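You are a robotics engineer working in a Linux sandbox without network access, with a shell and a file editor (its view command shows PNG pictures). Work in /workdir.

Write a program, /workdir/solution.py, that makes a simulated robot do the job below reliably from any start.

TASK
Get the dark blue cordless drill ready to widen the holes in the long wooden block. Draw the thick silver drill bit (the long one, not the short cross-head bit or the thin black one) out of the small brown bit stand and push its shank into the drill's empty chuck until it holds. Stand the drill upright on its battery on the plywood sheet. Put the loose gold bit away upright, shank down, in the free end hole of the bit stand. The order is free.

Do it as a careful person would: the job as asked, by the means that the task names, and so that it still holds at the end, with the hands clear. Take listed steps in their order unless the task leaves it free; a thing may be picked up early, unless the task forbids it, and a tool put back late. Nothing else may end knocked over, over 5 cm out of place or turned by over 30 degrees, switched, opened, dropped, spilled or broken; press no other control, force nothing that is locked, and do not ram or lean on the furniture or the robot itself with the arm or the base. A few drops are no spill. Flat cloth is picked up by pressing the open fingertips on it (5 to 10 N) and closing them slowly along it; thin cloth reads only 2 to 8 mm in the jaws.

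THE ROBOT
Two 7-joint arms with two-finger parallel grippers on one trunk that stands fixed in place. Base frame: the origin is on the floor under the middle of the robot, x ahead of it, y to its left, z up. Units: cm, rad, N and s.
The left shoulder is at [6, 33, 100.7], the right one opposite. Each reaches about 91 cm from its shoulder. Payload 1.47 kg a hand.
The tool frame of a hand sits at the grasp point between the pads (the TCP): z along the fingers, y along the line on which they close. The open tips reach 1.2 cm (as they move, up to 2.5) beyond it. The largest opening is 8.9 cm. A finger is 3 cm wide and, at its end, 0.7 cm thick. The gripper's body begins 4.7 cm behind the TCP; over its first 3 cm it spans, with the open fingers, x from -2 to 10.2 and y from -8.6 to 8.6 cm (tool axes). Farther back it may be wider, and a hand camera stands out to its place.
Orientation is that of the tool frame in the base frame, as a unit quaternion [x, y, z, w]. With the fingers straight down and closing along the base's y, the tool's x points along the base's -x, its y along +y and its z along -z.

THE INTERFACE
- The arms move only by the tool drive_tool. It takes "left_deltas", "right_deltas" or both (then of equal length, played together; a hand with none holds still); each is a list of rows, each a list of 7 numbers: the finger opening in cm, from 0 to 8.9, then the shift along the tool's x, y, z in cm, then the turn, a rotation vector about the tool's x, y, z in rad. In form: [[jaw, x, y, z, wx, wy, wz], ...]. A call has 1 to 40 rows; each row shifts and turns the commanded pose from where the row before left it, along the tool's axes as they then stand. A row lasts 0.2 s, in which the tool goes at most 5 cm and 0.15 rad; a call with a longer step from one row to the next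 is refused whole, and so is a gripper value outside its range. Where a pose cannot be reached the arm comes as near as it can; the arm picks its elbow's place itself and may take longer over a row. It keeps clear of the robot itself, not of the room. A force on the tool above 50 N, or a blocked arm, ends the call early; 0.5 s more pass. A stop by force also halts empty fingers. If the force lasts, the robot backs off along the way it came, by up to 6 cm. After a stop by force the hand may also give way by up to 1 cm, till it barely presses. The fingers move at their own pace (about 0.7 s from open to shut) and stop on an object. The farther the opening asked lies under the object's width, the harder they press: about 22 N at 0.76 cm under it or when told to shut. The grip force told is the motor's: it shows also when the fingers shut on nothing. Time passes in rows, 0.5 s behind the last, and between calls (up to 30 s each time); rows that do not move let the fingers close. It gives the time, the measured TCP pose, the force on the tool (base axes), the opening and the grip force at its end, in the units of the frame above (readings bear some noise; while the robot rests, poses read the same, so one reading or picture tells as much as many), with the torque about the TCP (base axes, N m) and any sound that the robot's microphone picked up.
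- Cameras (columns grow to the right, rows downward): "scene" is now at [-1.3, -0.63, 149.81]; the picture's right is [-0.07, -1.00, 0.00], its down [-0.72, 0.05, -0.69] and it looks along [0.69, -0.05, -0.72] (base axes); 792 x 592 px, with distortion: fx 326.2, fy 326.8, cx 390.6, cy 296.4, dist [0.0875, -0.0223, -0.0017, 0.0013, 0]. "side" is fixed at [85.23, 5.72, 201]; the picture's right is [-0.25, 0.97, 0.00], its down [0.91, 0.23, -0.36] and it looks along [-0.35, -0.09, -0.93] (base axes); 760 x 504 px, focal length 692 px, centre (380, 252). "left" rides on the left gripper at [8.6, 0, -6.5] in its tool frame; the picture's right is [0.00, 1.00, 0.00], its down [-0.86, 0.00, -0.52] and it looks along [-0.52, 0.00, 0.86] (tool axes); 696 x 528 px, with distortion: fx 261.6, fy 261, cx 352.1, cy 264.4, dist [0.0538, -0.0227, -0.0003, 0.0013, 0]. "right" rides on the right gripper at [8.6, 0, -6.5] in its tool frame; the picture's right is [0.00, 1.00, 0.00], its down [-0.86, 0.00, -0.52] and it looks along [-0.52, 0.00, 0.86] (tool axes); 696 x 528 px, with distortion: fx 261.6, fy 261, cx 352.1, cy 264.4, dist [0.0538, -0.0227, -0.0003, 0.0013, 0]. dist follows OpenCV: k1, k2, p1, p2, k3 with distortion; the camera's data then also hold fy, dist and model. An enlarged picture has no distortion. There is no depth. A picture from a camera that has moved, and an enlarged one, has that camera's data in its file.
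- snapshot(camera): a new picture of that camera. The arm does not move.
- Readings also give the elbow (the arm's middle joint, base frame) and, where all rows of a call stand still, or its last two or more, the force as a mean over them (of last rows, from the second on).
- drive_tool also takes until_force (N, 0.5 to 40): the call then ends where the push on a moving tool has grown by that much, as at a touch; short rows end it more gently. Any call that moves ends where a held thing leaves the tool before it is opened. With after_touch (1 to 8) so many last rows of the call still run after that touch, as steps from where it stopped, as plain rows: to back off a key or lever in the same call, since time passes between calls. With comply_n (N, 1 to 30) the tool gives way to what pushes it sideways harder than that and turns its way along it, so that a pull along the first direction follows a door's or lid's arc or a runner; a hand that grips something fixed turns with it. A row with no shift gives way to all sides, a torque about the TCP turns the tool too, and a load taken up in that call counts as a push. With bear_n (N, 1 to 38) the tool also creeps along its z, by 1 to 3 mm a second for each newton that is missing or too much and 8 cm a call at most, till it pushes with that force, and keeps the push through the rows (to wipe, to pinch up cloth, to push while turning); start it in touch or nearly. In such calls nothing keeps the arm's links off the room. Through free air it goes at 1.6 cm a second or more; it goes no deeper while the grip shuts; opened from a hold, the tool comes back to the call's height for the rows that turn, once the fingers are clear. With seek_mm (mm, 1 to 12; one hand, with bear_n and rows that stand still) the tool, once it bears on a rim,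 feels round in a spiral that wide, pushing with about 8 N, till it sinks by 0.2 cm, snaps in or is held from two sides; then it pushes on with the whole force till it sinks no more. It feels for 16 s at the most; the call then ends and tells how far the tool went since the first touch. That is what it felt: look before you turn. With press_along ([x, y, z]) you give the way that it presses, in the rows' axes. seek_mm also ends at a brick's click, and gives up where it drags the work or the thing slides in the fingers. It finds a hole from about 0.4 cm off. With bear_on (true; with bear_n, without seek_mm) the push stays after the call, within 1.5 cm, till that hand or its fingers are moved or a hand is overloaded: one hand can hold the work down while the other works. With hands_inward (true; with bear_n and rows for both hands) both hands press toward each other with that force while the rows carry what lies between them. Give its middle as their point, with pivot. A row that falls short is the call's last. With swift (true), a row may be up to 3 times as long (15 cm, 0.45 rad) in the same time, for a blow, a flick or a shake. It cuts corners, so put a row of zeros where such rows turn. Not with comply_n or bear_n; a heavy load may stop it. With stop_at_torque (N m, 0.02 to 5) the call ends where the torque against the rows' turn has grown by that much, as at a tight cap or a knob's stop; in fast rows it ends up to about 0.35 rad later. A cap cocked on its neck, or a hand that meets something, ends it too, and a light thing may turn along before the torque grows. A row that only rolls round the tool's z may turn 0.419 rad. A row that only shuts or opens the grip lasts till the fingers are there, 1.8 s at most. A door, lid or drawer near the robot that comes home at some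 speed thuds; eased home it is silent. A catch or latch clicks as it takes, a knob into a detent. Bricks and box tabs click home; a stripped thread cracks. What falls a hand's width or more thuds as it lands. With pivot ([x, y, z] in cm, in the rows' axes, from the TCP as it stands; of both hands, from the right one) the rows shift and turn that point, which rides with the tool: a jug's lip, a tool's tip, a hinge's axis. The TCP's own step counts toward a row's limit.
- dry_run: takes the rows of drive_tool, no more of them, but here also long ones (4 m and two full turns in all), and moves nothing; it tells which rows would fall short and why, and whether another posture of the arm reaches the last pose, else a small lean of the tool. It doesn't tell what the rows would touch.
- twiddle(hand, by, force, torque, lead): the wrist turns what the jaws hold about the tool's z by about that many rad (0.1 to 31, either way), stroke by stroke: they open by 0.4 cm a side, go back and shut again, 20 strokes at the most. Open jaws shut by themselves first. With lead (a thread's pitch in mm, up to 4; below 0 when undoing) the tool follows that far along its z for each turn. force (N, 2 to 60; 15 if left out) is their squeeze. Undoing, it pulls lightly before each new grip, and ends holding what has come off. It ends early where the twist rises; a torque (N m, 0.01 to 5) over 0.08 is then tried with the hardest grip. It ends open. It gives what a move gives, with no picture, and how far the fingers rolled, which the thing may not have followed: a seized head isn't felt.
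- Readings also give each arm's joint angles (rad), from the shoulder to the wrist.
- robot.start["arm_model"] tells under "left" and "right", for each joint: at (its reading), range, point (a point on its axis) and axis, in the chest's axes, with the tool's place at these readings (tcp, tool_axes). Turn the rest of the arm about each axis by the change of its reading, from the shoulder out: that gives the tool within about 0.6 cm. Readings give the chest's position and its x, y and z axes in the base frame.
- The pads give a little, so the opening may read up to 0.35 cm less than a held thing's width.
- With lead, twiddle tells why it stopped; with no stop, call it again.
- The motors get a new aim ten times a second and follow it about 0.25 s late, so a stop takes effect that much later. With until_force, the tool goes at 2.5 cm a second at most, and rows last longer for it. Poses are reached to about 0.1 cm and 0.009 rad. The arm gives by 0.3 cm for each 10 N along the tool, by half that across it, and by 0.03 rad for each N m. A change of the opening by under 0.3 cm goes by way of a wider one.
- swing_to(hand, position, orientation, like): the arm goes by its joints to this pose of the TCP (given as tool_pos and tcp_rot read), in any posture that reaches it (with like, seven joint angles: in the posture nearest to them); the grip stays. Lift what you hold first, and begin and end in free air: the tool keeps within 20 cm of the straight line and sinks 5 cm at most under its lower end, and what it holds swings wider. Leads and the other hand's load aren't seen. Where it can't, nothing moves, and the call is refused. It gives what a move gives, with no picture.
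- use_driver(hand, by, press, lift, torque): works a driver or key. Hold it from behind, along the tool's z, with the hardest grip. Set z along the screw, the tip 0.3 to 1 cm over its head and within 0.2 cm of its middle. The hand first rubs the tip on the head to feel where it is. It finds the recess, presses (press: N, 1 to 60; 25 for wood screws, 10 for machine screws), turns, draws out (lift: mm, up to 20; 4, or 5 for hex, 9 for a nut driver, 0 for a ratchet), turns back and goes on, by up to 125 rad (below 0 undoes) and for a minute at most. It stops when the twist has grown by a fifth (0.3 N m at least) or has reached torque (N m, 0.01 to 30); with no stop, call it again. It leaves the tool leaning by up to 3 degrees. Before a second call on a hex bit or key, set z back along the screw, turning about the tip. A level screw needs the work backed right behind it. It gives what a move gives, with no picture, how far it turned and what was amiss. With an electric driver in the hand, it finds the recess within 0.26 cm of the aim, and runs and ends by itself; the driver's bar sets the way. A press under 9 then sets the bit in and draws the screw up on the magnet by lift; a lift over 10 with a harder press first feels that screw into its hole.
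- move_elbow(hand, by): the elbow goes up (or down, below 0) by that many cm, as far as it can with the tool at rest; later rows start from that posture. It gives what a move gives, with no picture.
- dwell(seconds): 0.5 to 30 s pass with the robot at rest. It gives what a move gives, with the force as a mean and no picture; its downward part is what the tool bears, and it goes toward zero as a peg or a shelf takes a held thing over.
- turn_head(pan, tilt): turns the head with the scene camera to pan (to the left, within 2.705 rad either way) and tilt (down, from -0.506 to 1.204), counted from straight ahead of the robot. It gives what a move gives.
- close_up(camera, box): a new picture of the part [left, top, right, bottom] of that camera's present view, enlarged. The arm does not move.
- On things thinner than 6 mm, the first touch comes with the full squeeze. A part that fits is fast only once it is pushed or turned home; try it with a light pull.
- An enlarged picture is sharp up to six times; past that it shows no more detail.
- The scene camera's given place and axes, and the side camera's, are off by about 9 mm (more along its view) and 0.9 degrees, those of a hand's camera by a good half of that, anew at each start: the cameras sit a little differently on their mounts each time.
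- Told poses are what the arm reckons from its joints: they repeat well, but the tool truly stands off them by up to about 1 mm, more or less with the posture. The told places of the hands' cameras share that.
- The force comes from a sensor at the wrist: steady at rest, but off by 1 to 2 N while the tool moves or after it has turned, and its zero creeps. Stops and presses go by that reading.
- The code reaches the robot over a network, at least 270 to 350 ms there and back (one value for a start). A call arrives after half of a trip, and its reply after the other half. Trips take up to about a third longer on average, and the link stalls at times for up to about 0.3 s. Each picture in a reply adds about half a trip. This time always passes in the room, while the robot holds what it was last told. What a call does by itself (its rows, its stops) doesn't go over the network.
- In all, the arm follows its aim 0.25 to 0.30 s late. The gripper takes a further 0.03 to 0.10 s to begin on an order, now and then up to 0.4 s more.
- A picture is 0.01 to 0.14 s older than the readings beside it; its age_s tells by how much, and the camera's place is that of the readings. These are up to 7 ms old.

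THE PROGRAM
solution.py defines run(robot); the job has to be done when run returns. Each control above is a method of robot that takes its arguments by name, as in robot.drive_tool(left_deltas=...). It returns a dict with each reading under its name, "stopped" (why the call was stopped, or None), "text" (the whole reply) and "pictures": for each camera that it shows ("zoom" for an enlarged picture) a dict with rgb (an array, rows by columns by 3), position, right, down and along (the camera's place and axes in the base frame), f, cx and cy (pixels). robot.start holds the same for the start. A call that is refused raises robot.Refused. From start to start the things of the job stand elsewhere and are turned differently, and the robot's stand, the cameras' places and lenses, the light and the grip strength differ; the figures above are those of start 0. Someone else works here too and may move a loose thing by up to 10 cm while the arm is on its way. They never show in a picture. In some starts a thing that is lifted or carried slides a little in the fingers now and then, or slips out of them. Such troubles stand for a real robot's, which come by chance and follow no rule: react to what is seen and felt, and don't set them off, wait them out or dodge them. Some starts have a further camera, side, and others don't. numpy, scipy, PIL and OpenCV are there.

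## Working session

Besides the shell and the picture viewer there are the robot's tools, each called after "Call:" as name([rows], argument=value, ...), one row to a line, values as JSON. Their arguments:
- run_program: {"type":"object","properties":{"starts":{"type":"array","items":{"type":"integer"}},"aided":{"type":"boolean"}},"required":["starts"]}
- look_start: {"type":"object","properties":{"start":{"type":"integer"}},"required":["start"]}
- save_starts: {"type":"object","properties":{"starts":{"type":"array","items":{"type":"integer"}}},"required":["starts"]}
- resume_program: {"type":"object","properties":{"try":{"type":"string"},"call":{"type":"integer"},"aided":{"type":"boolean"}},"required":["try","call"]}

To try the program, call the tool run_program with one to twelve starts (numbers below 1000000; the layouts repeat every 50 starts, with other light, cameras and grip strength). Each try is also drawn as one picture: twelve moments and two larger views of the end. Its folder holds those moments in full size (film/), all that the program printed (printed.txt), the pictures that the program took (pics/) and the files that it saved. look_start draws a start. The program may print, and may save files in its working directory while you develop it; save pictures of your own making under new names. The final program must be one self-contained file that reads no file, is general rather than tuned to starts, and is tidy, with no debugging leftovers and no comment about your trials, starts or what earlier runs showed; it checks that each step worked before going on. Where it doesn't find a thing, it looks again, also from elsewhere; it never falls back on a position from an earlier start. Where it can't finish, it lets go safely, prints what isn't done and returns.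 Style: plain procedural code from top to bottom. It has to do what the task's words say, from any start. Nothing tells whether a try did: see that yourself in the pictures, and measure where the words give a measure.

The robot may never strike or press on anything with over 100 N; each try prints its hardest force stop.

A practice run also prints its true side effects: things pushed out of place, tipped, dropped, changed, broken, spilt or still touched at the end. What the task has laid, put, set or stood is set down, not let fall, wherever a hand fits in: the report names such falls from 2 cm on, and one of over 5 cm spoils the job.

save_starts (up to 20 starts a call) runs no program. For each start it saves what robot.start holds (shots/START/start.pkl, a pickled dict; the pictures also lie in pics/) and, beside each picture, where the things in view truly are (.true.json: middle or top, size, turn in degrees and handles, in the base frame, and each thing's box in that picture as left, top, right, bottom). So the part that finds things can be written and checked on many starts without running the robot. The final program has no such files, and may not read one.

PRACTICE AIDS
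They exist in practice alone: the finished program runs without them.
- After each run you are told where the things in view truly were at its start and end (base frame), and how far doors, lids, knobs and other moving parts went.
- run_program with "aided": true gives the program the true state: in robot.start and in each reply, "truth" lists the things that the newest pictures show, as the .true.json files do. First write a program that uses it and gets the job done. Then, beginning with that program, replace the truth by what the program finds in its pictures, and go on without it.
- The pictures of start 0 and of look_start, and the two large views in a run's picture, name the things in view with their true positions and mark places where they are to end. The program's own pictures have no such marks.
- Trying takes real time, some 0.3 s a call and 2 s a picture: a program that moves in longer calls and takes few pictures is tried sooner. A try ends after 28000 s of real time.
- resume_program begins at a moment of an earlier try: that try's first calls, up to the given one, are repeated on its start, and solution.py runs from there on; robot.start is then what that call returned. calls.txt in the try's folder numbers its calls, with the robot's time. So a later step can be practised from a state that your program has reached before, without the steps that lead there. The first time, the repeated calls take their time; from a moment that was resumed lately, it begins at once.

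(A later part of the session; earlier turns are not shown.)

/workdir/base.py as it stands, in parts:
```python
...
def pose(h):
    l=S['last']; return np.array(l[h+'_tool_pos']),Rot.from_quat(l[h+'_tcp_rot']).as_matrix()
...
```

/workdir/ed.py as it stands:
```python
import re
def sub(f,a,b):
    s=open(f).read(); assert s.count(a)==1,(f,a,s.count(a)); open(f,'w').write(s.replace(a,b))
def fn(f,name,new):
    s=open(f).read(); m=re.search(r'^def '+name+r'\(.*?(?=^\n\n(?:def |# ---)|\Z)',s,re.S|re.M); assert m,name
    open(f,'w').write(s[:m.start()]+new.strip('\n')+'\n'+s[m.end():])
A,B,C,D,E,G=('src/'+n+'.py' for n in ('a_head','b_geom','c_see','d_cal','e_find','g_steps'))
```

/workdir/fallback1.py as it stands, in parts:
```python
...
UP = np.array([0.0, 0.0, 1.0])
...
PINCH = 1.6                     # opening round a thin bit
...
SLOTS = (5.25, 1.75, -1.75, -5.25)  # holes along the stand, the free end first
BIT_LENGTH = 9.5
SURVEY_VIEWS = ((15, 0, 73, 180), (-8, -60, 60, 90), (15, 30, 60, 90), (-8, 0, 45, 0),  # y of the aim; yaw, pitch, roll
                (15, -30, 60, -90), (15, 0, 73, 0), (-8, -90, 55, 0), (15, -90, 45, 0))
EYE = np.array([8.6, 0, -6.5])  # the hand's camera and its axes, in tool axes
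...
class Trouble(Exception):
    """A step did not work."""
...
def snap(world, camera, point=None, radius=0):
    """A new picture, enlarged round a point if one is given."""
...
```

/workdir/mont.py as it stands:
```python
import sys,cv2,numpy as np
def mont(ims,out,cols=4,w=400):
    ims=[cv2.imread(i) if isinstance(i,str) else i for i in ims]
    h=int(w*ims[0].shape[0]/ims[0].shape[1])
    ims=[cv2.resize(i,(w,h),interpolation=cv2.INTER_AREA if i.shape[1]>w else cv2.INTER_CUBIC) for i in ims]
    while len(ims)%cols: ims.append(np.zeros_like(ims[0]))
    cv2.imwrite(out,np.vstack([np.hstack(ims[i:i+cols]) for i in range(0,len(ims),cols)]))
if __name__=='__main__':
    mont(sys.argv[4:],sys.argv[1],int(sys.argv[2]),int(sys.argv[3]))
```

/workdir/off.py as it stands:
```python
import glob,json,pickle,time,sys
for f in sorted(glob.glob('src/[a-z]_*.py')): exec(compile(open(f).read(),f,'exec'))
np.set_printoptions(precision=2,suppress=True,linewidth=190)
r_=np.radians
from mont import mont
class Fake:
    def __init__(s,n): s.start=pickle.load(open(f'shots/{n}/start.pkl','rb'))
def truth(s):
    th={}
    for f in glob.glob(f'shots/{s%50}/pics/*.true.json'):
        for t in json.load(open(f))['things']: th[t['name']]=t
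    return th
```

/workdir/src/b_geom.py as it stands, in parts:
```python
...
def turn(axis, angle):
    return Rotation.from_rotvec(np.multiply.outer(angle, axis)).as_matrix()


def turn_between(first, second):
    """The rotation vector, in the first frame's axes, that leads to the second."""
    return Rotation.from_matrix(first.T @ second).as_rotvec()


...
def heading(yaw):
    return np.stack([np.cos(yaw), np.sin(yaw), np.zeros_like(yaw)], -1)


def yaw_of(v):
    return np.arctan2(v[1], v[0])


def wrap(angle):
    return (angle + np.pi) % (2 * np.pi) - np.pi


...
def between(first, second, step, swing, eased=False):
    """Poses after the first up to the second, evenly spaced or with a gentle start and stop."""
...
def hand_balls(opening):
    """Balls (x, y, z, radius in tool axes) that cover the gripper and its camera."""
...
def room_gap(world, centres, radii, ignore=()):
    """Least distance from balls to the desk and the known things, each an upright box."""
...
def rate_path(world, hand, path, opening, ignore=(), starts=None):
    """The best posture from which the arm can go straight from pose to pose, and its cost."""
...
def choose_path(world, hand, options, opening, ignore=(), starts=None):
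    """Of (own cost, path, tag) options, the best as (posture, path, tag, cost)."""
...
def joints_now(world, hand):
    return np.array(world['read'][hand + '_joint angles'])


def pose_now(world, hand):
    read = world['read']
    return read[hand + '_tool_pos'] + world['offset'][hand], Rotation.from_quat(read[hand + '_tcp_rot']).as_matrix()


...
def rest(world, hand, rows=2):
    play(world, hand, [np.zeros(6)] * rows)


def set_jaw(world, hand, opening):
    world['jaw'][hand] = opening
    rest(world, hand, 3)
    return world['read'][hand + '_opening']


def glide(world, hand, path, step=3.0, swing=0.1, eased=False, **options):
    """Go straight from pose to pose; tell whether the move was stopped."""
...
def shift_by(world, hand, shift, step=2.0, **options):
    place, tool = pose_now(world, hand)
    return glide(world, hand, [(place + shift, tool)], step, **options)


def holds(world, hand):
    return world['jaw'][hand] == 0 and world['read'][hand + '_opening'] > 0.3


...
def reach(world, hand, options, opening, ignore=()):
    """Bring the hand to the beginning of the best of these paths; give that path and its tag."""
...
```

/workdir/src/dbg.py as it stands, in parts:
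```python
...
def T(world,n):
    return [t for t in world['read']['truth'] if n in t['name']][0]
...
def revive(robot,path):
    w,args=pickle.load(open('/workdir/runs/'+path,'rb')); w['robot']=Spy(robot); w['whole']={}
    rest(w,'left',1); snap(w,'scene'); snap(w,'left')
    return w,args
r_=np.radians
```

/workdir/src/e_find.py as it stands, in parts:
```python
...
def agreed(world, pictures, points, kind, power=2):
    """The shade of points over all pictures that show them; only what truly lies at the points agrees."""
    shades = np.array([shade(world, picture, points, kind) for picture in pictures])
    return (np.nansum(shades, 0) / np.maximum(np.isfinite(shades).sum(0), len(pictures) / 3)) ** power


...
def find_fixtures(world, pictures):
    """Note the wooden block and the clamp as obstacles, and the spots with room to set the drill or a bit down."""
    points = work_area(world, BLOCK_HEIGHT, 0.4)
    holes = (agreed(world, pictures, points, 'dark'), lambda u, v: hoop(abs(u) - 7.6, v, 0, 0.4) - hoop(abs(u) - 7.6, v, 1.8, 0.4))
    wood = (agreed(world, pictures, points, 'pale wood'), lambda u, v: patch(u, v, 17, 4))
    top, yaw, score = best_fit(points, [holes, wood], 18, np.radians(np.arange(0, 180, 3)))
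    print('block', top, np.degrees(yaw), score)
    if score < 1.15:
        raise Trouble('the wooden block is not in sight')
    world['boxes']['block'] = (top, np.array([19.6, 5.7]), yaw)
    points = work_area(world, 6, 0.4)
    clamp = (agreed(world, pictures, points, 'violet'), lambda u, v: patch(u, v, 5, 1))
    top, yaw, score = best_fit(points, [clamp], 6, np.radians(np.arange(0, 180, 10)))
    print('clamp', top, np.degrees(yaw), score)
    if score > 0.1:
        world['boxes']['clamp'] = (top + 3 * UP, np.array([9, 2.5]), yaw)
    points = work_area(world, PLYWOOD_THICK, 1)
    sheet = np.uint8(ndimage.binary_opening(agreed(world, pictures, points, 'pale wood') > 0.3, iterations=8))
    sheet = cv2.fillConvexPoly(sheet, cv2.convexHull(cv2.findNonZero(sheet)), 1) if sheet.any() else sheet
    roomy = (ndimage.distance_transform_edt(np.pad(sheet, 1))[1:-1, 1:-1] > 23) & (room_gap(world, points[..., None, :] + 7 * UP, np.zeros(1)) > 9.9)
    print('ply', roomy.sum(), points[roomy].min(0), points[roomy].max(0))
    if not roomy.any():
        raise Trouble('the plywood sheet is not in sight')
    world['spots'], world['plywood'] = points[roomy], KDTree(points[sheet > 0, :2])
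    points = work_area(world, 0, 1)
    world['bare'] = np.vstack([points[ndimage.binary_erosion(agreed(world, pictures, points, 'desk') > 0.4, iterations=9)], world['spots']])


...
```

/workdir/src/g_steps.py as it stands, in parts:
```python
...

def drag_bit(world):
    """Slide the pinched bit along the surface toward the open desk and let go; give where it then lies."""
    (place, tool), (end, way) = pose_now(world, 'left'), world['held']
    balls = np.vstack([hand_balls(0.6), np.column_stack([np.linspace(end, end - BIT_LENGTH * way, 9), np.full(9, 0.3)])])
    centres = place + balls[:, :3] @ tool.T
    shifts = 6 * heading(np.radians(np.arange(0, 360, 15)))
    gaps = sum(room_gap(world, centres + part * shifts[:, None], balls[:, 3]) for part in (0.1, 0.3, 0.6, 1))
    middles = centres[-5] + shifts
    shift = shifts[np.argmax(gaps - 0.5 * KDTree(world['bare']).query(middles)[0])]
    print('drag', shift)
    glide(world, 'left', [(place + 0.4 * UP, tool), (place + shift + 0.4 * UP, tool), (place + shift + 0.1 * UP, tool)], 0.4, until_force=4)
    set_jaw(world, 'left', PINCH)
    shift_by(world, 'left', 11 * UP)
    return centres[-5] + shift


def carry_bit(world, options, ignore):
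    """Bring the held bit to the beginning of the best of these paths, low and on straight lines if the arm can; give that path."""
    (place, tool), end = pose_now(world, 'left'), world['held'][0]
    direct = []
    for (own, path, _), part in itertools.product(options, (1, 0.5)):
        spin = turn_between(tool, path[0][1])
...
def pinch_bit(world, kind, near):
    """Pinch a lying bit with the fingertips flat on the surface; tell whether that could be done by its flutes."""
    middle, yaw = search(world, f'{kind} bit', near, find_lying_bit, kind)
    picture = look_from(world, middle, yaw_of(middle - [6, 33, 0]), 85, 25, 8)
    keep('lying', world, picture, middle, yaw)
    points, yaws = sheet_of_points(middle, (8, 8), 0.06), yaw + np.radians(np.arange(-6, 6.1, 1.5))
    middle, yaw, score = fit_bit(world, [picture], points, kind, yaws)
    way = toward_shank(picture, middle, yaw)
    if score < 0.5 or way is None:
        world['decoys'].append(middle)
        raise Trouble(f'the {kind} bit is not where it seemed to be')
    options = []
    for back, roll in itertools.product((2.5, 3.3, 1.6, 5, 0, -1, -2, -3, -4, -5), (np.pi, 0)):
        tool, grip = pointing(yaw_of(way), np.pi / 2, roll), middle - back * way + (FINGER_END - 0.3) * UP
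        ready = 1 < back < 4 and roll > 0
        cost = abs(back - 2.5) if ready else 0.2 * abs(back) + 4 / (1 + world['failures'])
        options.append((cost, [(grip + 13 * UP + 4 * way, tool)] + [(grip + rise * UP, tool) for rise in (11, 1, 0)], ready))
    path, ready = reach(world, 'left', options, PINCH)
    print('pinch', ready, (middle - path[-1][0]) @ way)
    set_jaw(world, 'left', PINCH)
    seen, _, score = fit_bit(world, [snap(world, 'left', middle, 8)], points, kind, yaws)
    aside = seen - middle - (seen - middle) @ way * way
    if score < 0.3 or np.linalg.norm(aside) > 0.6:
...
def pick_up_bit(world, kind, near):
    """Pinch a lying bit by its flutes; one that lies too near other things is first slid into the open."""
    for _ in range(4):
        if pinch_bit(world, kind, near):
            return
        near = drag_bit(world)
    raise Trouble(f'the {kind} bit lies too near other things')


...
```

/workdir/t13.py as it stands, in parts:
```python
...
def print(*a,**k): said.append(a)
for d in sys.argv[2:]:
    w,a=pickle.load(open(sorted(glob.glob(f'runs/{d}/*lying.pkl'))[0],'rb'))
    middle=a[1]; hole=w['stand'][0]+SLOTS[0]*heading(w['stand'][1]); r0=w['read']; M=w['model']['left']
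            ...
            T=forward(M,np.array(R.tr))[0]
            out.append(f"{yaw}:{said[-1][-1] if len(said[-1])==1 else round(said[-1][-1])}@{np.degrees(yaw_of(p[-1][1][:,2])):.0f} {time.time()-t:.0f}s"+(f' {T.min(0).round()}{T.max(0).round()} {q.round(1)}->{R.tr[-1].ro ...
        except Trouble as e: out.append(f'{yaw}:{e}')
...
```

```bash
cd /workdir && for d in runs/034_start{26,17,18}; do echo $d; grep -B3 -A1 "left the tool" $d/log.txt | grep -v "^--" | cut -c1-260; grep "^bit" $d/log.txt | awk 'NR%5==0' | cut -c1-80; done; cat src/dbg.py
```

```text
runs/034_start26
   # 181 play<glide<shift_by<pinch_bit l t 370.0 [57.17, 9.91, 77.56] F [-1.7, 0.7, 4.0] op 1.58 0.1 q [ 0.5  0.6 -0.1  1.9  0.1  0.7  0.4]  
   # 182 play<rest<set_jaw<pinch_bit l t 371.6 [57.21, 9.95, 77.53] F [-1.3, 0.5, 4.2] op 0.61 26.8 q [ 0.5  0.6 -0.1  1.9  0.1  0.7  0.4]  {'_mean force': [-1.27, 0.41, 4.02]}
direct 44.662015275649345
   # 183 play<glide<carry_bit<line_up l t 376.7 [58.42, 9.29, 94.32] F [0.0, -0.6, -0.5] op 0.0 22.3 q [-0.1  0.1  0.4  2.2  1.4  0.5 -1.6] in row 16 (left hand): the held thing left the tool 
   # 184 play<glide<shift_by<carry_bit l t 378.1 [58.35, 9.21, 99.48] F [-0.2, -0.8, 0.2] op 0.0 22.4 q [-0.1  0.   0.4  2.2  1.3  0.6 -1.4]  
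   # 218 play<glide<shift_by<pinch_bit l t 444.8 [60.01, 12.7, 77.56] F [-1.5, 0.5, 3.7] op 1.58 0.0 q [ 0.4  0.6 -0.   1.8  0.   0.8  0.5]  
   # 219 play<rest<set_jaw<pinch_bit l t 446.6 [60.05, 12.69, 77.53] F [-1.3, 0.3, 4.0] op 0.58 27.7 q [ 0.4  0.6 -0.   1.8  0.   0.8  0.5]  {'_mean force': [-1.17, 0.45, 3.93]}
direct 45.360831478023535
   # 220 play<glide<carry_bit<line_up l t 450.2 [60.06, 12.9, 84.55] F [-0.2, 1.2, 1.1] op 0.0 22.0 q [0.2 0.4 0.1 2.1 0.2 0.5 0.2] in row 8 (left hand): the held thing left the tool 
   # 221 play<glide<shift_by<carry_bit l t 451.6 [60.0, 12.72, 89.5] F [0.1, -0.1, 0.0] op 0.0 22.4 q [0.3 0.3 0.1 2.  0.1 0.6 0.2]  
   # 255 play<glide<shift_by<pinch_bit l t 515.7 [60.0, 12.65, 77.58] F [-1.7, 0.6, 4.0] op 1.58 0.1 q [ 0.4  0.6 -0.1  1.8  0.1  0.8  0.5]  
   # 256 play<rest<set_jaw<pinch_bit l t 517.5 [60.05, 12.65, 77.52] F [0.6, 0.2, 3.2] op 0.58 27.5 q [ 0.4  0.6 -0.1  1.8  0.1  0.8  0.5]  {'_mean force': [0.17, 0.23, 3.3]}
direct 45.31197860169112
   # 257 play<glide<carry_bit<line_up l t 522.2 [60.1, 12.78, 89.0] F [-0.3, -0.6, 0.4] op 0.0 20.1 q [ 0.   0.2  0.3  2.2  0.6  0.3 -0.4] in row 11 (left hand): the held thing left the tool 
   # 258 play<glide<shift_by<carry_bit l t 523.6 [60.04, 12.74, 93.97] F [0.0, -0.6, 0.2] op 0.0 19.9 q [ 0.   0.1  0.3  2.1  0.5  0.4 -0.3]  
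   # 292 play<glide<shift_by<pinch_bit l t 589.6 [59.85, 12.49, 77.57] F [-1.9, 0.8, 4.2] op 1.58 0.2 q [ 0.4  0.6  0.   1.8 -0.   0.8  0.6]  
   # 293 play<rest<set_jaw<pinch_bit l t 591.8 [59.87, 12.54, 77.54] F [0.2, 0.5, 3.5] op 0.58 26.9 q [ 0.4  0.6  0.   1.8 -0.   0.8  0.6]  {'_mean force': [-0.46, 0.47, 3.61]}
direct 45.43995116776309
   # 294 play<glide<carry_bit<line_up l t 596.8 [59.84, 12.6, 93.11] F [0.0, 0.1, 0.6] op 0.0 22.6 q [-0.3  0.2  0.7  2.2  1.1  0.4 -1.1] in row 14 (left hand): the held thing left the tool 
   # 295 play<glide<shift_by<carry_bit l t 598.3 [59.74, 12.49, 98.06] F [-0.7, -0.6, 0.3] op 0.0 23.0 q [-0.3  0.1  0.6  2.2  1.   0.5 -0.9]  
   # 329 play<glide<shift_by<pinch_bit l t 664.8 [59.58, 12.91, 77.56] F [-1.3, 0.8, 3.6] op 1.58 0.0 q [ 0.3  0.6  0.1  1.8 -0.1  0.7  0.6]  
   # 330 play<rest<set_jaw<pinch_bit l t 666.6 [59.62, 12.87, 77.52] F [-1.1, -0.4, 3.8] op 0.58 27.3 q [ 0.3  0.6  0.1  1.8 -0.   0.7  0.6]  {'_mean force': [-0.99, -0.25, 3.61]}
direct 45.57443306415701
   # 331 play<glide<carry_bit<line_up l t 671.3 [59.55, 12.98, 88.99] F [0.2, 0.4, 0.6] op 0.0 22.6 q [-0.2  0.2  0.5  2.2  0.5  0.3 -0.4] in row 11 (left hand): the held thing left the tool 
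   # 332 play<glide<shift_by<carry_bit l t 672.8 [59.51, 12.93, 93.89] F [0.1, -0.5, -0.2] op 0.0 22.7 q [-0.2  0.1  0.5  2.2  0.5  0.4 -0.3]  
bit [54.68  9.88 75.44] 180.0 0.9164167
bit [57.5  12.1  75.44] 191.50000000000003 0.9136771
bit [57.5  12.1  75.44] 191.50000000000003 0.9107884
bit [57.38 11.98 75.44] 190.0 0.88154584
bit [57.26 12.4  75.44] 190.0 0.88773656
bit [59.36 12.04 75.44] 178.5 0.9105472
runs/034_start17
   # 215 play<glide<shift_by<pinch_bit l t 460.9 [64.98, 13.63, 77.47] F [-1.7, 0.4, 3.7] op 1.6 0.6 q [ 0.4  0.7 -0.1  1.5  0.1  0.9  0.3]  
   # 216 play<rest<set_jaw<pinch_bit l t 463.0 [65.05, 13.68, 77.45] F [1.3, 0.3, 3.0] op 0.57 23.9 q [ 0.4  0.7 -0.1  1.6  0.1  0.9  0.3]  {'_mean force': [0.31, 0.32, 3.06]}
direct 43.14393317902142
   # 217 play<glide<carry_bit<line_up l t 469.3 [64.87, 13.44, 94.07] F [-0.3, -0.3, -1.5] op 0.0 20.2 q [-0.9  1.1  1.1  1.8  0.9  0.9 -2.2] in row 21 (left hand): the held thing left the tool 
   # 218 play<glide<shift_by<carry_bit l t 470.8 [64.84, 13.59, 99.07] F [-0.6, -0.1, -1.5] op 0.0 20.3 q [-0.9  1.   1.2  1.8  0.9  0.9 -2.1]  
bit [59.66 20.14 75.37] 180.0 0.90265375
bit [62.48 13.48 75.37] 185.0 0.9103413
bit [69.74  6.4  76.57] 170.0 0.32975867
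bit [ 51.02 -50.3   76.57] 75.0 0.36298096
bit [ 49.58 -51.02  76.57] 250.00000000000003 0.335396
bit [ 77.12 -22.04  76.57] 90.0 0.37359592
bit [ 60.38 -29.78  76.57] 355.0 0.291526
bit [56.24 -7.82 85.47] 185.0 0.29228163
bit [82.28 25.66 75.37] 145.0 0.85144097
bit [82.16 25.84 75.37] 145.0 0.71057653
bit [ 58.04 -29.6   76.57] 175.0 0.31916216
bit [56.42 -8.   85.47] 185.0 0.30038276
bit [82.28 25.66 75.37] 145.0 0.85108143
runs/034_start18
   # 243 play<glide<shift_by<pinch_bit l t 518.5 [46.88, 13.87, 77.58] F [-1.6, 0.9, 4.5] op 1.59 0.0 q [ 0.1  0.3  0.3  2.3 -0.2  0.6  0.6]  
   # 244 play<rest<set_jaw<pinch_bit l t 520.4 [46.92, 13.85, 77.55] F [-0.7, 0.0, 3.9] op 0.56 26.8 q [ 0.1  0.3  0.3  2.3 -0.2  0.6  0.6]  {'_mean force': [-0.81, 0.34, 4.05]}
direct 51.52386085187187
   # 245 play<glide<carry_bit<line_up l t 527.0 [46.81, 13.72, 88.61] F [-0.2, 0.4, 1.1] op 0.0 22.6 q [ 0.2 -0.1  0.3  2.6 -0.7  0.4  1.1] in row 11 (left hand): the held thing left the tool 
   # 246 play<glide<shift_by<carry_bit l t 528.5 [46.78, 13.85, 93.54] F [-0.3, 0.5, -0.5] op 0.0 22.3 q [ 0.2 -0.2  0.3  2.5 -0.5  0.5  0.9]  
bit [54.68 10.18 75.45] 180.0 0.9064281
bit [50.   12.46 75.45] 180.0 0.8769308
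bit [44.24 13.96 75.45] 181.5 0.8348253
bit [43.94 14.02 75.45] 181.5 0.8333056


# ---- development wrapper
import pickle, time, sys
np.set_printoptions(precision=2, suppress=True, linewidth=170)
class Spy:
    def __init__(s, r): s.r=r; s.start=r.start; s.Refused=r.Refused; s.n=0; s.last=r.start; s.log=[]
    def __getattr__(s, name):
        f=getattr(s.r,name)
        def g(**k):
            st=[]; fr=sys._getframe(1)
            while fr and fr.f_code.co_name not in('run','real_run'): st.append(fr.f_code.co_name); fr=fr.f_back
            try: r=f(**k)
            except s.Refused as e:
                print('   # REFUSED',name,e); raise
            s.n+=1
            h=k.get('hand') or ('left' if 'left_deltas' in k else 'right' if 'right_deltas' in k else None)
            if 't' in r: s.last=r
            s.log.append((s.n,name,{a:b for a,b in r.items() if a!='pictures'}))
            if h and 't' in r:
                ex={a[-11:]:b for a,b in r.items() if a not in s.start and 'joints allow' not in a and 'stopped' not in a and ('mean' not in a or h in a)}
                print('   #',s.n,'<'.join(st[:4]),h[0],'t',r['t'],r[h+'_tool_pos'],'F',r[h+'_contact_force'],'op',r[h+'_opening'],r[h+'_finger_force'],'q',np.array(r[h+'_joint angles']).round(1),(r['stopped'] or '').replace('the force on the tool changed by as much as was asked','TOUCH').split('; the comm')[0][8:],ex or '')
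            elif name in('snapshot','close_up'): print('   #',s.n,name,k)
            return r
        return g
def T(world,n):
    return [t for t in world['read']['truth'] if n in t['name']][0]
def tell(world,*names):
    for t in world['read'].get('truth',[]):
        if any(n in t['name'] for n in names): print('   T',*[v for k,v in t.items() if k in('name','centre','yaw','tilt','foot_top_z','now','axis')])
def rel(w,tag):
    try: t=T(w,'cordless'); P,R=pose_now(w,'left'); c=T(w,'chuck')
    except (IndexError,KeyError): return
    print('REL',tag,R.T@(np.array(c['pivot'])-P),'dz',round(t['centre'][2]-P[2],2),'yaw',round(np.degrees(wrap(np.radians(t['yaw'])-yaw_of(R[:,2])))),t['yaw'],'tilt',t['tilt'],'roll',c['now'],'op',w['read']['left_opening'],force_now(w,'left'))
KEPT=[0]
def keep(name,w,*args):
    KEPT[0]+=1
    pickle.dump(({k:({a:b for a,b in v.items() if a!='pictures'} if k=='read' else v) for k,v in w.items() if k not in('robot','whole')},args),open(f'k{KEPT[0]:02d}_{name}.pkl','wb'))
def revive(robot,path):
    w,args=pickle.load(open('/workdir/runs/'+path,'rb')); w['robot']=Spy(robot); w['whole']={}
    rest(w,'left',1); snap(w,'scene'); snap(w,'left')
    return w,args
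r_=np.radians
```

```bash
cd /workdir && cat mk.sh src/wrap.py; cat x11.py; ls runs/034_start26 | tr '\n' ' '; sed -n 254,259p runs/034_start26/calls.txt | cut -c1-200
```

```text
cat src/[a-z]_*.py src/dbg.py $1 src/wrap.py > solution.py

real_run=run
def run(robot):
    import contextlib, traceback
    with open('log.txt','w',buffering=1) as f, contextlib.redirect_stdout(f):
        try: real_run(robot)
        except Exception: traceback.print_exc(file=f); print('CRASH',file=sys.stderr)
def run(robot):
    w,a=revive(robot,'024_start27/k07_lying.pkl')
    print([ (t['name'],t['size']) for t in w['read']['truth'] if 'bit' in t['name']])
    P,R0=pose_now(w,'left'); spot=np.array([52.,36,75])
    R0=pointing(np.pi,np.pi/2,np.pi)
    set_jaw(w,'left',0.6)
    glide(w,'left',[(spot+8*UP,R0)],2)
    for ax,deg in [(1,d) for d in (0,3,6,10,20,30,45,-3,-10,-30,-45)]+[(0,d) for d in (3,6,12,25)]:
        tool=R0@turn(np.eye(3)[ax],r_(deg))
        glide(w,'left',[(spot+3.8*UP,tool)],1)
        shift_by(w,'left',-2.5*UP,0.1,until_force=3); shift_by(w,'left',-0.15*UP,0.1); rest(w,'left',2); snap(w,'left')
        P,R=pose_now(w,'left')
        print('TRIAL',ax,deg,'%.3f'%(P[2]-75),(R[2]*100).round(1),force_now(w,'left'))
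        shift_by(w,'left',1.2*UP,1)
    tool=pointing(-np.pi/2,0)
    reach(w,'left',[(0,[(np.array([35.,8,125]),tool)],None)],1)
    reach(w,'right',[(0,[(np.array([35.,1,116]),pointing(np.pi/2,-0.2))],None)],WIDE)
    snap(w,'right'); ims=[]
    for t in (pointing(-np.pi/2,0),pointing(-np.pi/2,1.3,np.pi/2),pointing(-np.pi/2,1.4)):
        try: reach(w,'left',[(0,[(np.array([35.,6,125])-2*t[:,2],t)],None)],1)
        except Trouble as e: print(e); continue
        rest(w,'left'); ims.append(snap(w,'right',np.array([35.,6,125]),2.5)['rgb'][...,::-1])
    P,R=pose_now(w,'left'); ims.append(snap(w,'left',P+2*R[:,2],2)['rgb'][...,::-1])
    for i,m in enumerate(ims): cv2.imwrite(f'tip{i}.png',m)
calls.txt film film.png k01_chuck.pkl k02_stand.pkl k03_held.pkl k04_stand.pkl k05_lying.pkl k06_stand.pkl k07_lying.pkl k08_stand.pkl k09_lying.pkl k10_stand.pkl k11_lying.pkl k12_stand.pkl k13_lying.pkl k14_stand.pkl k15_lying.pkl k16_held.pkl k17_stand.pkl log.txt pics printed.txt solution.py 254 514.3 s drive_tool
255 515.7 s drive_tool
256 517.5 s drive_tool
257 522.2 s drive_tool
258 523.6 s drive_tool
259 525.6 s drive_tool
```

```bash
cd /workdir && python3 - <<'E'
s=open('src/dbg.py').read()
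s=s.replace("def revive(robot,path):","def revive(robot,path,jaw=None):").replace("w['whole']={}\n","w['whole']={}\n    if jaw is not None: w['jaw']['left']=jaw\n")
s+='''
def inhand(w,tag,kind='gold'):
    snap(w,'left'); rest(w,'left',1); P,R=pose_now(w,'left')
    try: t=T(w,kind)
    except IndexError: print('IN',tag,'unseen'); return
    print('IN',tag,'t',w['read']['t'],'z %.1f'%P[2],R.T@(np.array(t['centre'])-P),t['centre'],t['tilt'],t['foot_top_z'],'op',w['read']['left_opening'])
'''
open('src/dbg.py','w').write(s)
E
cat > x12.py <<'E'
def run(robot):
    w,a=revive(robot,'034_start26/k09_lying.pkl',0)
    inhand(w,'start')
    for k in range(14):
        shift_by(w,'left',(0.5 if k<4 else 1)*UP,0.5); inhand(w,k)
        if not holds(w,'left'): break
E
sh mk.sh x12.py
```

```text
(no output)
```

Call:
resume_program(try="034_start26", call=256, aided=true)

```text
start 26: the program ran to its end; ended at 546 s after 32 calls; force stops 0; side effects: none; picture: runs/035_start26/film.png
truly, at the start (base frame, cm): drill chuck middle [65.0, 21.1, 106.2], turned to -0.0 degrees (shut 0.0, open 360.0); cordless angle drill middle [65.0, 23.1, 94.4], turned -90.0 degrees; plywood sheet top [62.0, -32.0, 76.2], turned 90.0 degrees; gold drill bit middle [54.7, 10.0, 75.3], turned 90.0 degrees; first bit stand hole top [68.7, 2.5, 76.0], turned 11.0 degrees; drill direction switch middle [65.5, 23.9, 96.2], slid to 0.5 (shut -0.5, open 0.5)
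truly, at the end (base frame, cm): drill chuck middle [53.3, -29.4, 107.4], turned to -0.0 degrees (shut 0.0, open 360.0); cordless angle drill middle [54.9, -30.7, 95.6], turned 139.0 degrees; plywood sheet top [62.0, -32.0, 76.2], turned 90.0 degrees; gold drill bit middle [57.5, 12.2, 75.3], turned 101.0 degrees; first bit stand hole top [68.7, 2.5, 76.0], turned 11.0 degrees; thin black drill bit middle [65.2, 1.8, 80.7], turned 11.0 degrees; cross-head driver bit middle [58.3, 0.6, 79.5], turned 11.0 degrees; bit stand middle [63.5, 1.5, 76.7], turned 101.0 degrees; masking tape strip middle [80.2, 5.9, 75.0], turned 170.0 degrees; masking tape strip middle [81.2, 15.8, 75.0], turned 172.0 degrees; bar clamp middle [42.4, -4.5, 68.1], turned 152.0 degrees; wooden block middle [55.7, -14.2, 80.6], turned 90.0 degrees; sliding clamp jaw middle [39.7, -3.1, 67.6], slid to 4.17 (shut 0.0, open 13.5); masking tape strip middle [89.7, 9.6, 75.0], turned 83.0 degrees; clamp release button middle [38.7, -4.4, 66.3], slid to -0.0 (shut 0.0, open 0.5); thick silver drill bit middle [50.0, -26.6, 107.4], turned 49.0 degrees
truly, parts that move: drill chuck turns from 0 (shut) to 360 (open) degrees: -0 at the start, -0 to 0.7 on the way, -0 at the end; drill direction switch slides from -5 (shut) to 5 (open) mm: 5 at the start, 5 to 5 on the way, 5 at the end; drill trigger slides from 0 (shut) to 7 (open) mm: -0 at the start, -0 to -0 on the way, -0 at the end; escape key slides from 0 (shut) to 4 (open) mm: -0 at the start, -0 to -0 on the way, -0 at the end; accent key slides from 0 (shut) to 4 (open) mm: -0 at the start, -0 to -0 on the way, -0 at the end; sliding clamp jaw slides from 0 (shut) to 135 (open) mm: 41.7 at the start, 41.7 to 41.7 on the way, 41.7 at the end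; clamp release button slides from 0 (shut) to 5 (open) mm: -0 at the start, -0 to -0 on the way, -0 at the end; clamp pump lever turns from 0 (shut) to 19 (open) degrees: -0 at the start, -0 to -0 on the way, -0 at the end
```

```bash
cd /workdir && grep "^IN\|Error\|left the" runs/035*/log.txt | cut -c1-200
```

```text
IN start t 520.9 z 77.5 [-2.49 -0.14  2.2 ] [57.6, 12.2, 75.3] 90 [74.8, 75.8] op 0.58
IN 0 t 523.6 z 77.8 [-2.58 -0.15  2.22] [57.5, 12.2, 75.6] 90 [75.1, 76.1] op 0.58
IN 1 t 526.2 z 78.3 [-2.55 -0.16  2.16] [57.5, 12.2, 76.1] 90 [75.6, 76.5] op 0.58
IN 2 t 528.9 z 78.8 [-2.55 -0.15  2.21] [57.5, 12.2, 76.6] 90 [76.1, 77.1] op 0.58
IN 3 t 531.6 z 79.2 [-2.51 -0.16  2.13] [57.5, 12.2, 77.1] 90 [76.6, 77.5] op 0.58
IN 4 t 534.6 z 80.3 [-2.49 -0.15  2.15] [57.5, 12.2, 78.1] 90 [77.6, 78.6] op 0.58
IN 5 t 537.4 z 81.2 [-2.49 -0.14  2.24] [57.6, 12.2, 79.0] 90 [78.6, 79.5] op 0.58
IN 6 t 540.4 z 82.2 [-2.49 -0.11  2.21] [57.6, 12.2, 80.0] 90 [79.6, 80.5] op 0.58
IN 7 t 543.2 z 83.2 [-2.54 -0.16  2.24] [57.5, 12.2, 81.0] 90 [80.6, 81.5] op 0.58
   # 32 play<rest<inhand l t 546.0 [59.99, 12.68, 84.3] F [-0.1, -0.2, 0.1] op 0.0 20.6 q [ 0.4  0.5 -0.1  1.8  0.   0.9  0.5] in row 1 (left hand): the held thing left the tool 
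IN 8 t 546.0 z 84.2 [-2.51 -0.14  8.93] [57.5, 12.2, 75.3] 90 [74.8, 75.8] op 0.0
```

```bash
cd /workdir && cat > e7.py <<'E'
exec(open('ed.py').read())
fn(G,'carry_bit','''
def carry_bit(world, options, ignore):
    """Bring the held bit to the beginning of the best of these paths; give that path.

    Where the arm can, it turns the bit about its shank's end first and then carries it on straight lines.
    """
    (place, tool), end = pose_now(world, 'left'), world['held'][0]
    foot = place + tool @ end
    options = sorted(options, key=lambda option: option[0] + rate_path(world, 'left', option[1], 0.8, ignore)[1])[:10]
    direct = []
    for (own, path, _), swivel, rise in itertools.product(options, (0, 0.6, 1.2, -0.8), (0.5, 4, 10)):
        goal, spin = path[0][0] + path[0][1] @ end, turn_between(tool, turn(UP, swivel) @ path[0][1])
        lead = [(foot + (0.4 + part * rise) * UP, tool @ turn(spin, part)) for part in np.linspace(0, 1, 7)]
        lead += [(np.r_[foot[:2], goal[2]], lead[-1][1])]
        if room_gap(world, np.linspace(lead[-1][0], goal, 40), np.ones(40)) > 0:
            whole = [(place, tool)] + [(point - axes @ end, axes) for point, axes in lead] + path
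            direct.append((40 + own + rise + abs(swivel) + np.linalg.norm(spin), whole, path))
    try:
        _, whole, path, cost = choose_path(world, 'left', direct, 0.8, ignore, joints_now(world, 'left')[None])
        print('direct', round(cost), round((whole[7][0] + whole[7][1] @ end - foot)[2]), round(np.degrees(yaw_of(whole[7][1][:, 2]))))
    except Trouble:
        print('direct none')
        shift_by(world, 'left', max(world['desk'] + 12 - place[2], 0) * UP)
        return reach(world, 'left', options, 0.8, ignore)[0]
    if glide(world, 'left', whole[1:1 - len(path)], 1.5, 0.12):
        shift_by(world, 'left', 5 * UP)
        raise Trouble('the bit did not get there')
    return path
''')
E
python3 e7.py && sed -i 's/{said\[-1\]\[-1\] if len(said\[-1\])==1 else round(said\[-1\]\[-1\])}/{said[-1][1:]}/; s/ {q.round(1)}->{R.tr\[-1\].round(1)}//' t13.py && sed -i "s/lying.pkl'))\[0\]/lying.pkl'))[-1]/" t13.py && (python3 t13.py "(180,135)" $(cd runs; ls -d 033* | grep -v t17) > o1.txt & python3 t13.py "(180,225)" $(cd runs; ls -d 031* 034* | grep -v t17) > o2.txt; wait; cat o1.txt o2.txt)
```

```text
033_start10 [60. 15.] [69.  8.] 180:(50, 1, -118)@-72 7s 135:nopinch
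033_start11 [54. 15.] [46. 27.] 180:(50, 4, -130)@-84 7s 135:(52, 4, -130)@-84 7s
033_start13 [55. 15.] [44. 30.] 180:(48, 1, -130)@-84 5s 135:(46, 1, -130)@-84 5s
033_start14 [55. 15.] [70.  9.] 180:(49, 1, -118)@-72 7s 135:(45, 1, -84)@-84 3s
033_start16 [55. 20.] [56. 11.] 180:(44, 1, -108)@-108 5s 135:(48, 1, -96)@-96 4s
033_start18 [49. 12.] [56. 17.] 180:()@-36 12s [51. -9. 80.][ 58.  18. 106.] 135:()@-36 11s [ 50. -10.  80.][ 58.  18. 106.]
033_start19 [55. 15.] [58. 23.] 180:(55, 10, -130)@-84 6s 135:(51, 4, -96)@-96 5s
033_start22 [58. 20.] [72.  6.] 180:(48, 1, -118)@-72 10s 135:(45, 1, -84)@-84 3s
033_start4 [60. 15.] [73.  8.] 180:(47, 1, -118)@-72 4s 135:nopinch
033_start6 [70. 14.] [60. 28.] 180:(47, 1, -96)@-96 5s 135:(44, 1, -84)@-84 4s
033_start8 [55. 10.] [47. 24.] 180:(49, 4, -130)@-84 7s 135:(49, 4, -130)@-84 7s
031_start0 [52. 25.] [53. 14.] 180:(44, 1, -108)@-108 5s 225:(46, 1, -130)@-84 6s
031_start12 [60. 15.] [68.  8.] 180:(48, 1, -118)@-72 6s 225:(57, 4, -130)@-84 17s
031_start15 [64. 22.] [61. 10.] 180:(44, 1, -96)@-96 5s 225:(56, 4, -118)@-72 12s
031_start20 [48. 17.] [67. 11.] 180:(44, 1, -130)@-84 4s 225:(48, 1, -130)@-84 5s
031_start3 [54. 10.] [54. 22.] 180:(51, 1, -142)@-96 4s 225:(63, 10, -130)@-84 8s
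031_start9 [55. 15.] [54.  7.] 180:(46, 1, -96)@-96 5s 225:(57, 10, -130)@-84 11s
034_start18 [44. 14.] [56. 17.] 180:()@-36 12s [47. -9. 80.][ 57.  18. 104.] 225:()@-36 12s [46. -8. 80.][ 57.  18. 103.]
034_start21 [55. 15.] [85. 26.] 180:(56, 1, -106)@-60 5s 225:(58, 10, 48)@48 6s
034_start23 [55. 12.] [52. 16.] 180:(49, 4, -130)@-84 5s 225:(58, 4, -130)@-84 8s
034_start25 [46. 16.] [59. 12.] 180:(44, 1, -130)@-84 5s 225:(48, 1, -130)@-84 5s
034_start26 [59. 12.] [69.  2.] 180:(48, 1, -118)@-72 7s 225:(58, 1, -130)@-84 12s
034_start27 [52. 20.] [55. 11.] 180:(44, 1, -108)@-108 5s 225:(49, 1, -130)@-84 9s
034_start28 [67. 14.] [59. 26.] 180:(53, 10, -84)@-84 6s 225:(61, 10, -118)@-72 8s
```

```bash
cd /workdir && cat > t12.py <<'E'
exec(open('off.py').read())
al={}
for f in glob.glob('shots/*/pics/*.true.json')+glob.glob('runs/03*/pics/*.true.json'):
    for t in json.load(open(f))['things']: al.setdefault(t['name'],(f,t))
for k,(f,v) in al.items(): print(f[:16],k,{a:b for a,b in v.items() if a in('centre','size','yaw','foot_top_z','top')})
E
python3 t12.py | cut -c1-170
```

```text
shots/3/pics/000 drill chuck {'centre': [65.0, 21.0, 106.2]}
shots/3/pics/000 cordless angle drill {'centre': [65.0, 23.1, 94.4], 'size': [11.9, 7.0, 27.4], 'yaw': -90.0, 'foot_top_z': [80.6, 108.1]}
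shots/3/pics/000 plywood sheet {'top': [62.0, -32.0, 76.2], 'size': [54.0, 40.0], 'yaw': 90.0}
shots/3/pics/000 gold drill bit {'centre': [54.8, 10.0, 75.3], 'size': [0.7, 0.7, 9.5], 'yaw': 90.0, 'foot_top_z': [75.0, 75.7]}
shots/3/pics/000 first bit stand hole {'top': [54.2, 21.9, 76.0], 'size': [0.9, 0.9], 'yaw': 19.0}
shots/3/pics/000 drill direction switch {'centre': [65.5, 23.9, 96.2]}
shots/3/pics/000 drill trigger {'centre': [65.0, 22.6, 92.9]}
shots/3/pics/000 thick silver drill bit {'centre': [47.5, 19.6, 80.7], 'size': [0.8, 0.8, 9.5], 'yaw': 19.0, 'foot_top_z': [76.0, 85.5]}
shots/33/pics/00 wooden block {'centre': [50.7, -9.2, 80.6], 'size': [8.9, 35.5, 8.9], 'yaw': 90.0, 'foot_top_z': [76.2, 85.1]}
shots/33/pics/00 bar clamp {'centre': [37.4, 0.5, 68.1], 'size': [12.2, 2.8, 30.9], 'yaw': 152.0, 'foot_top_z': [52.7, 83.6]}
shots/7/pics/000 cross-head driver bit {'centre': [41.6, 32.8, 79.5], 'size': [0.7, 0.7, 7.0], 'yaw': -23.0, 'foot_top_z': [76.0, 83.0]}
```

```bash
cd /workdir && cat > e8.py <<'E'
exec(open('ed.py').read())
fn(G,'drag_bit','''
def drag_bit(world):
    """Slide the pinched bit toward the open desk, turning its shank toward the robot, and let go; give where it then lies."""
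    (place, tool), (end, way) = pose_now(world, 'left'), world['held']
    balls = np.vstack([hand_balls(0.6), np.column_stack([np.linspace(end, end - BIT_LENGTH * way, 9), np.full(9, 0.3)])])
    first, askew = (place + 0.4 * UP, tool), wrap(SHANK_YAW - yaw_of(tool @ way))
    options = []
    for yaw, part in itertools.product(np.radians(np.arange(0, 360, 15)), (0, 0.25, 0.5, 1)):
        last = (first[0] + 7 * heading(yaw), turn(UP, part * askew) @ tool)
        gaps = [room_gap(world, at + balls[:, :3] @ axes.T, balls[:, 3]) for at, axes in between(first, last, 0.7, 0.1)]
        middle = last[0] + last[1] @ (end - BIT_LENGTH / 2 * way)
        cramped = 4 * np.mean(np.maximum(5 - np.array(gaps), 0)) + 20 * max(0.5 - min(gaps), 0)
        options.append((cramped + 0.5 * KDTree(world['bare']).query(middle)[0] + 3 * abs(askew) * (1 - part), [first, last], middle))
    _, path, middle, _ = choose_path(world, 'left', options, 0.6, starts=joints_now(world, 'left')[None])
    print('drag', path[1][0] - path[0][0], np.degrees([yaw_of(pose[1] @ way) for pose in path]).round())
    glide(world, 'left', path, 0.4, 0.08, until_force=4)
    shift_by(world, 'left', -11 * UP, 0.12, until_force=3)
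    set_jaw(world, 'left', PINCH)
    shift_by(world, 'left', 11 * UP)
    return middle
''')
sub(G,"ready = 1 < back < 4 and roll > 0","ready = 1 < back < 4 and roll > 0 and way @ heading(SHANK_YAW) > 0.5")
sub(G,"tell whether that could be done by its flutes.","tell whether it is held well for lifting.")
sub(G,"one that lies too near other things is first slid into the open.","one that lies askew or too near other things is first slid into the open.")
sub(A,"BIT_LENGTH = 9.5\n","BIT_LENGTH = 9.5\nSHANK_YAW = 3.0                 # how a lying bit is easiest for the left arm to stand up\n")
sub(E,"""    world['bare'] = np.vstack([points[ndimage.binary_erosion(agreed(world, pictures, points, 'desk') > 0.4, iterations=9)], world['spots']])
""","""    bare = np.vstack([points[ndimage.binary_erosion(agreed(world, pictures, points, 'desk') > 0.4, iterations=9)], world['spots']])
    world['bare'] = bare[bare[:, 0] < max(62, bare[:, 0].min() + 3)]
""")
sub('src/dbg.py',"            s.n+=1\n","""            s.n+=1
            for t in r.get('truth',[]):
                if t['name'] not in SEEN: SEEN.add(t['name']); print('   SEEN',*[v for k,v in t.items() if k in('name','centre','size','yaw','foot_top_z')])
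""")
sub('src/dbg.py',"KEPT=[0]","KEPT=[0]; SEEN=set()")
E
python3 e8.py && sh mk.sh && python3 -c "import solution"
```

```text
(no output)
```

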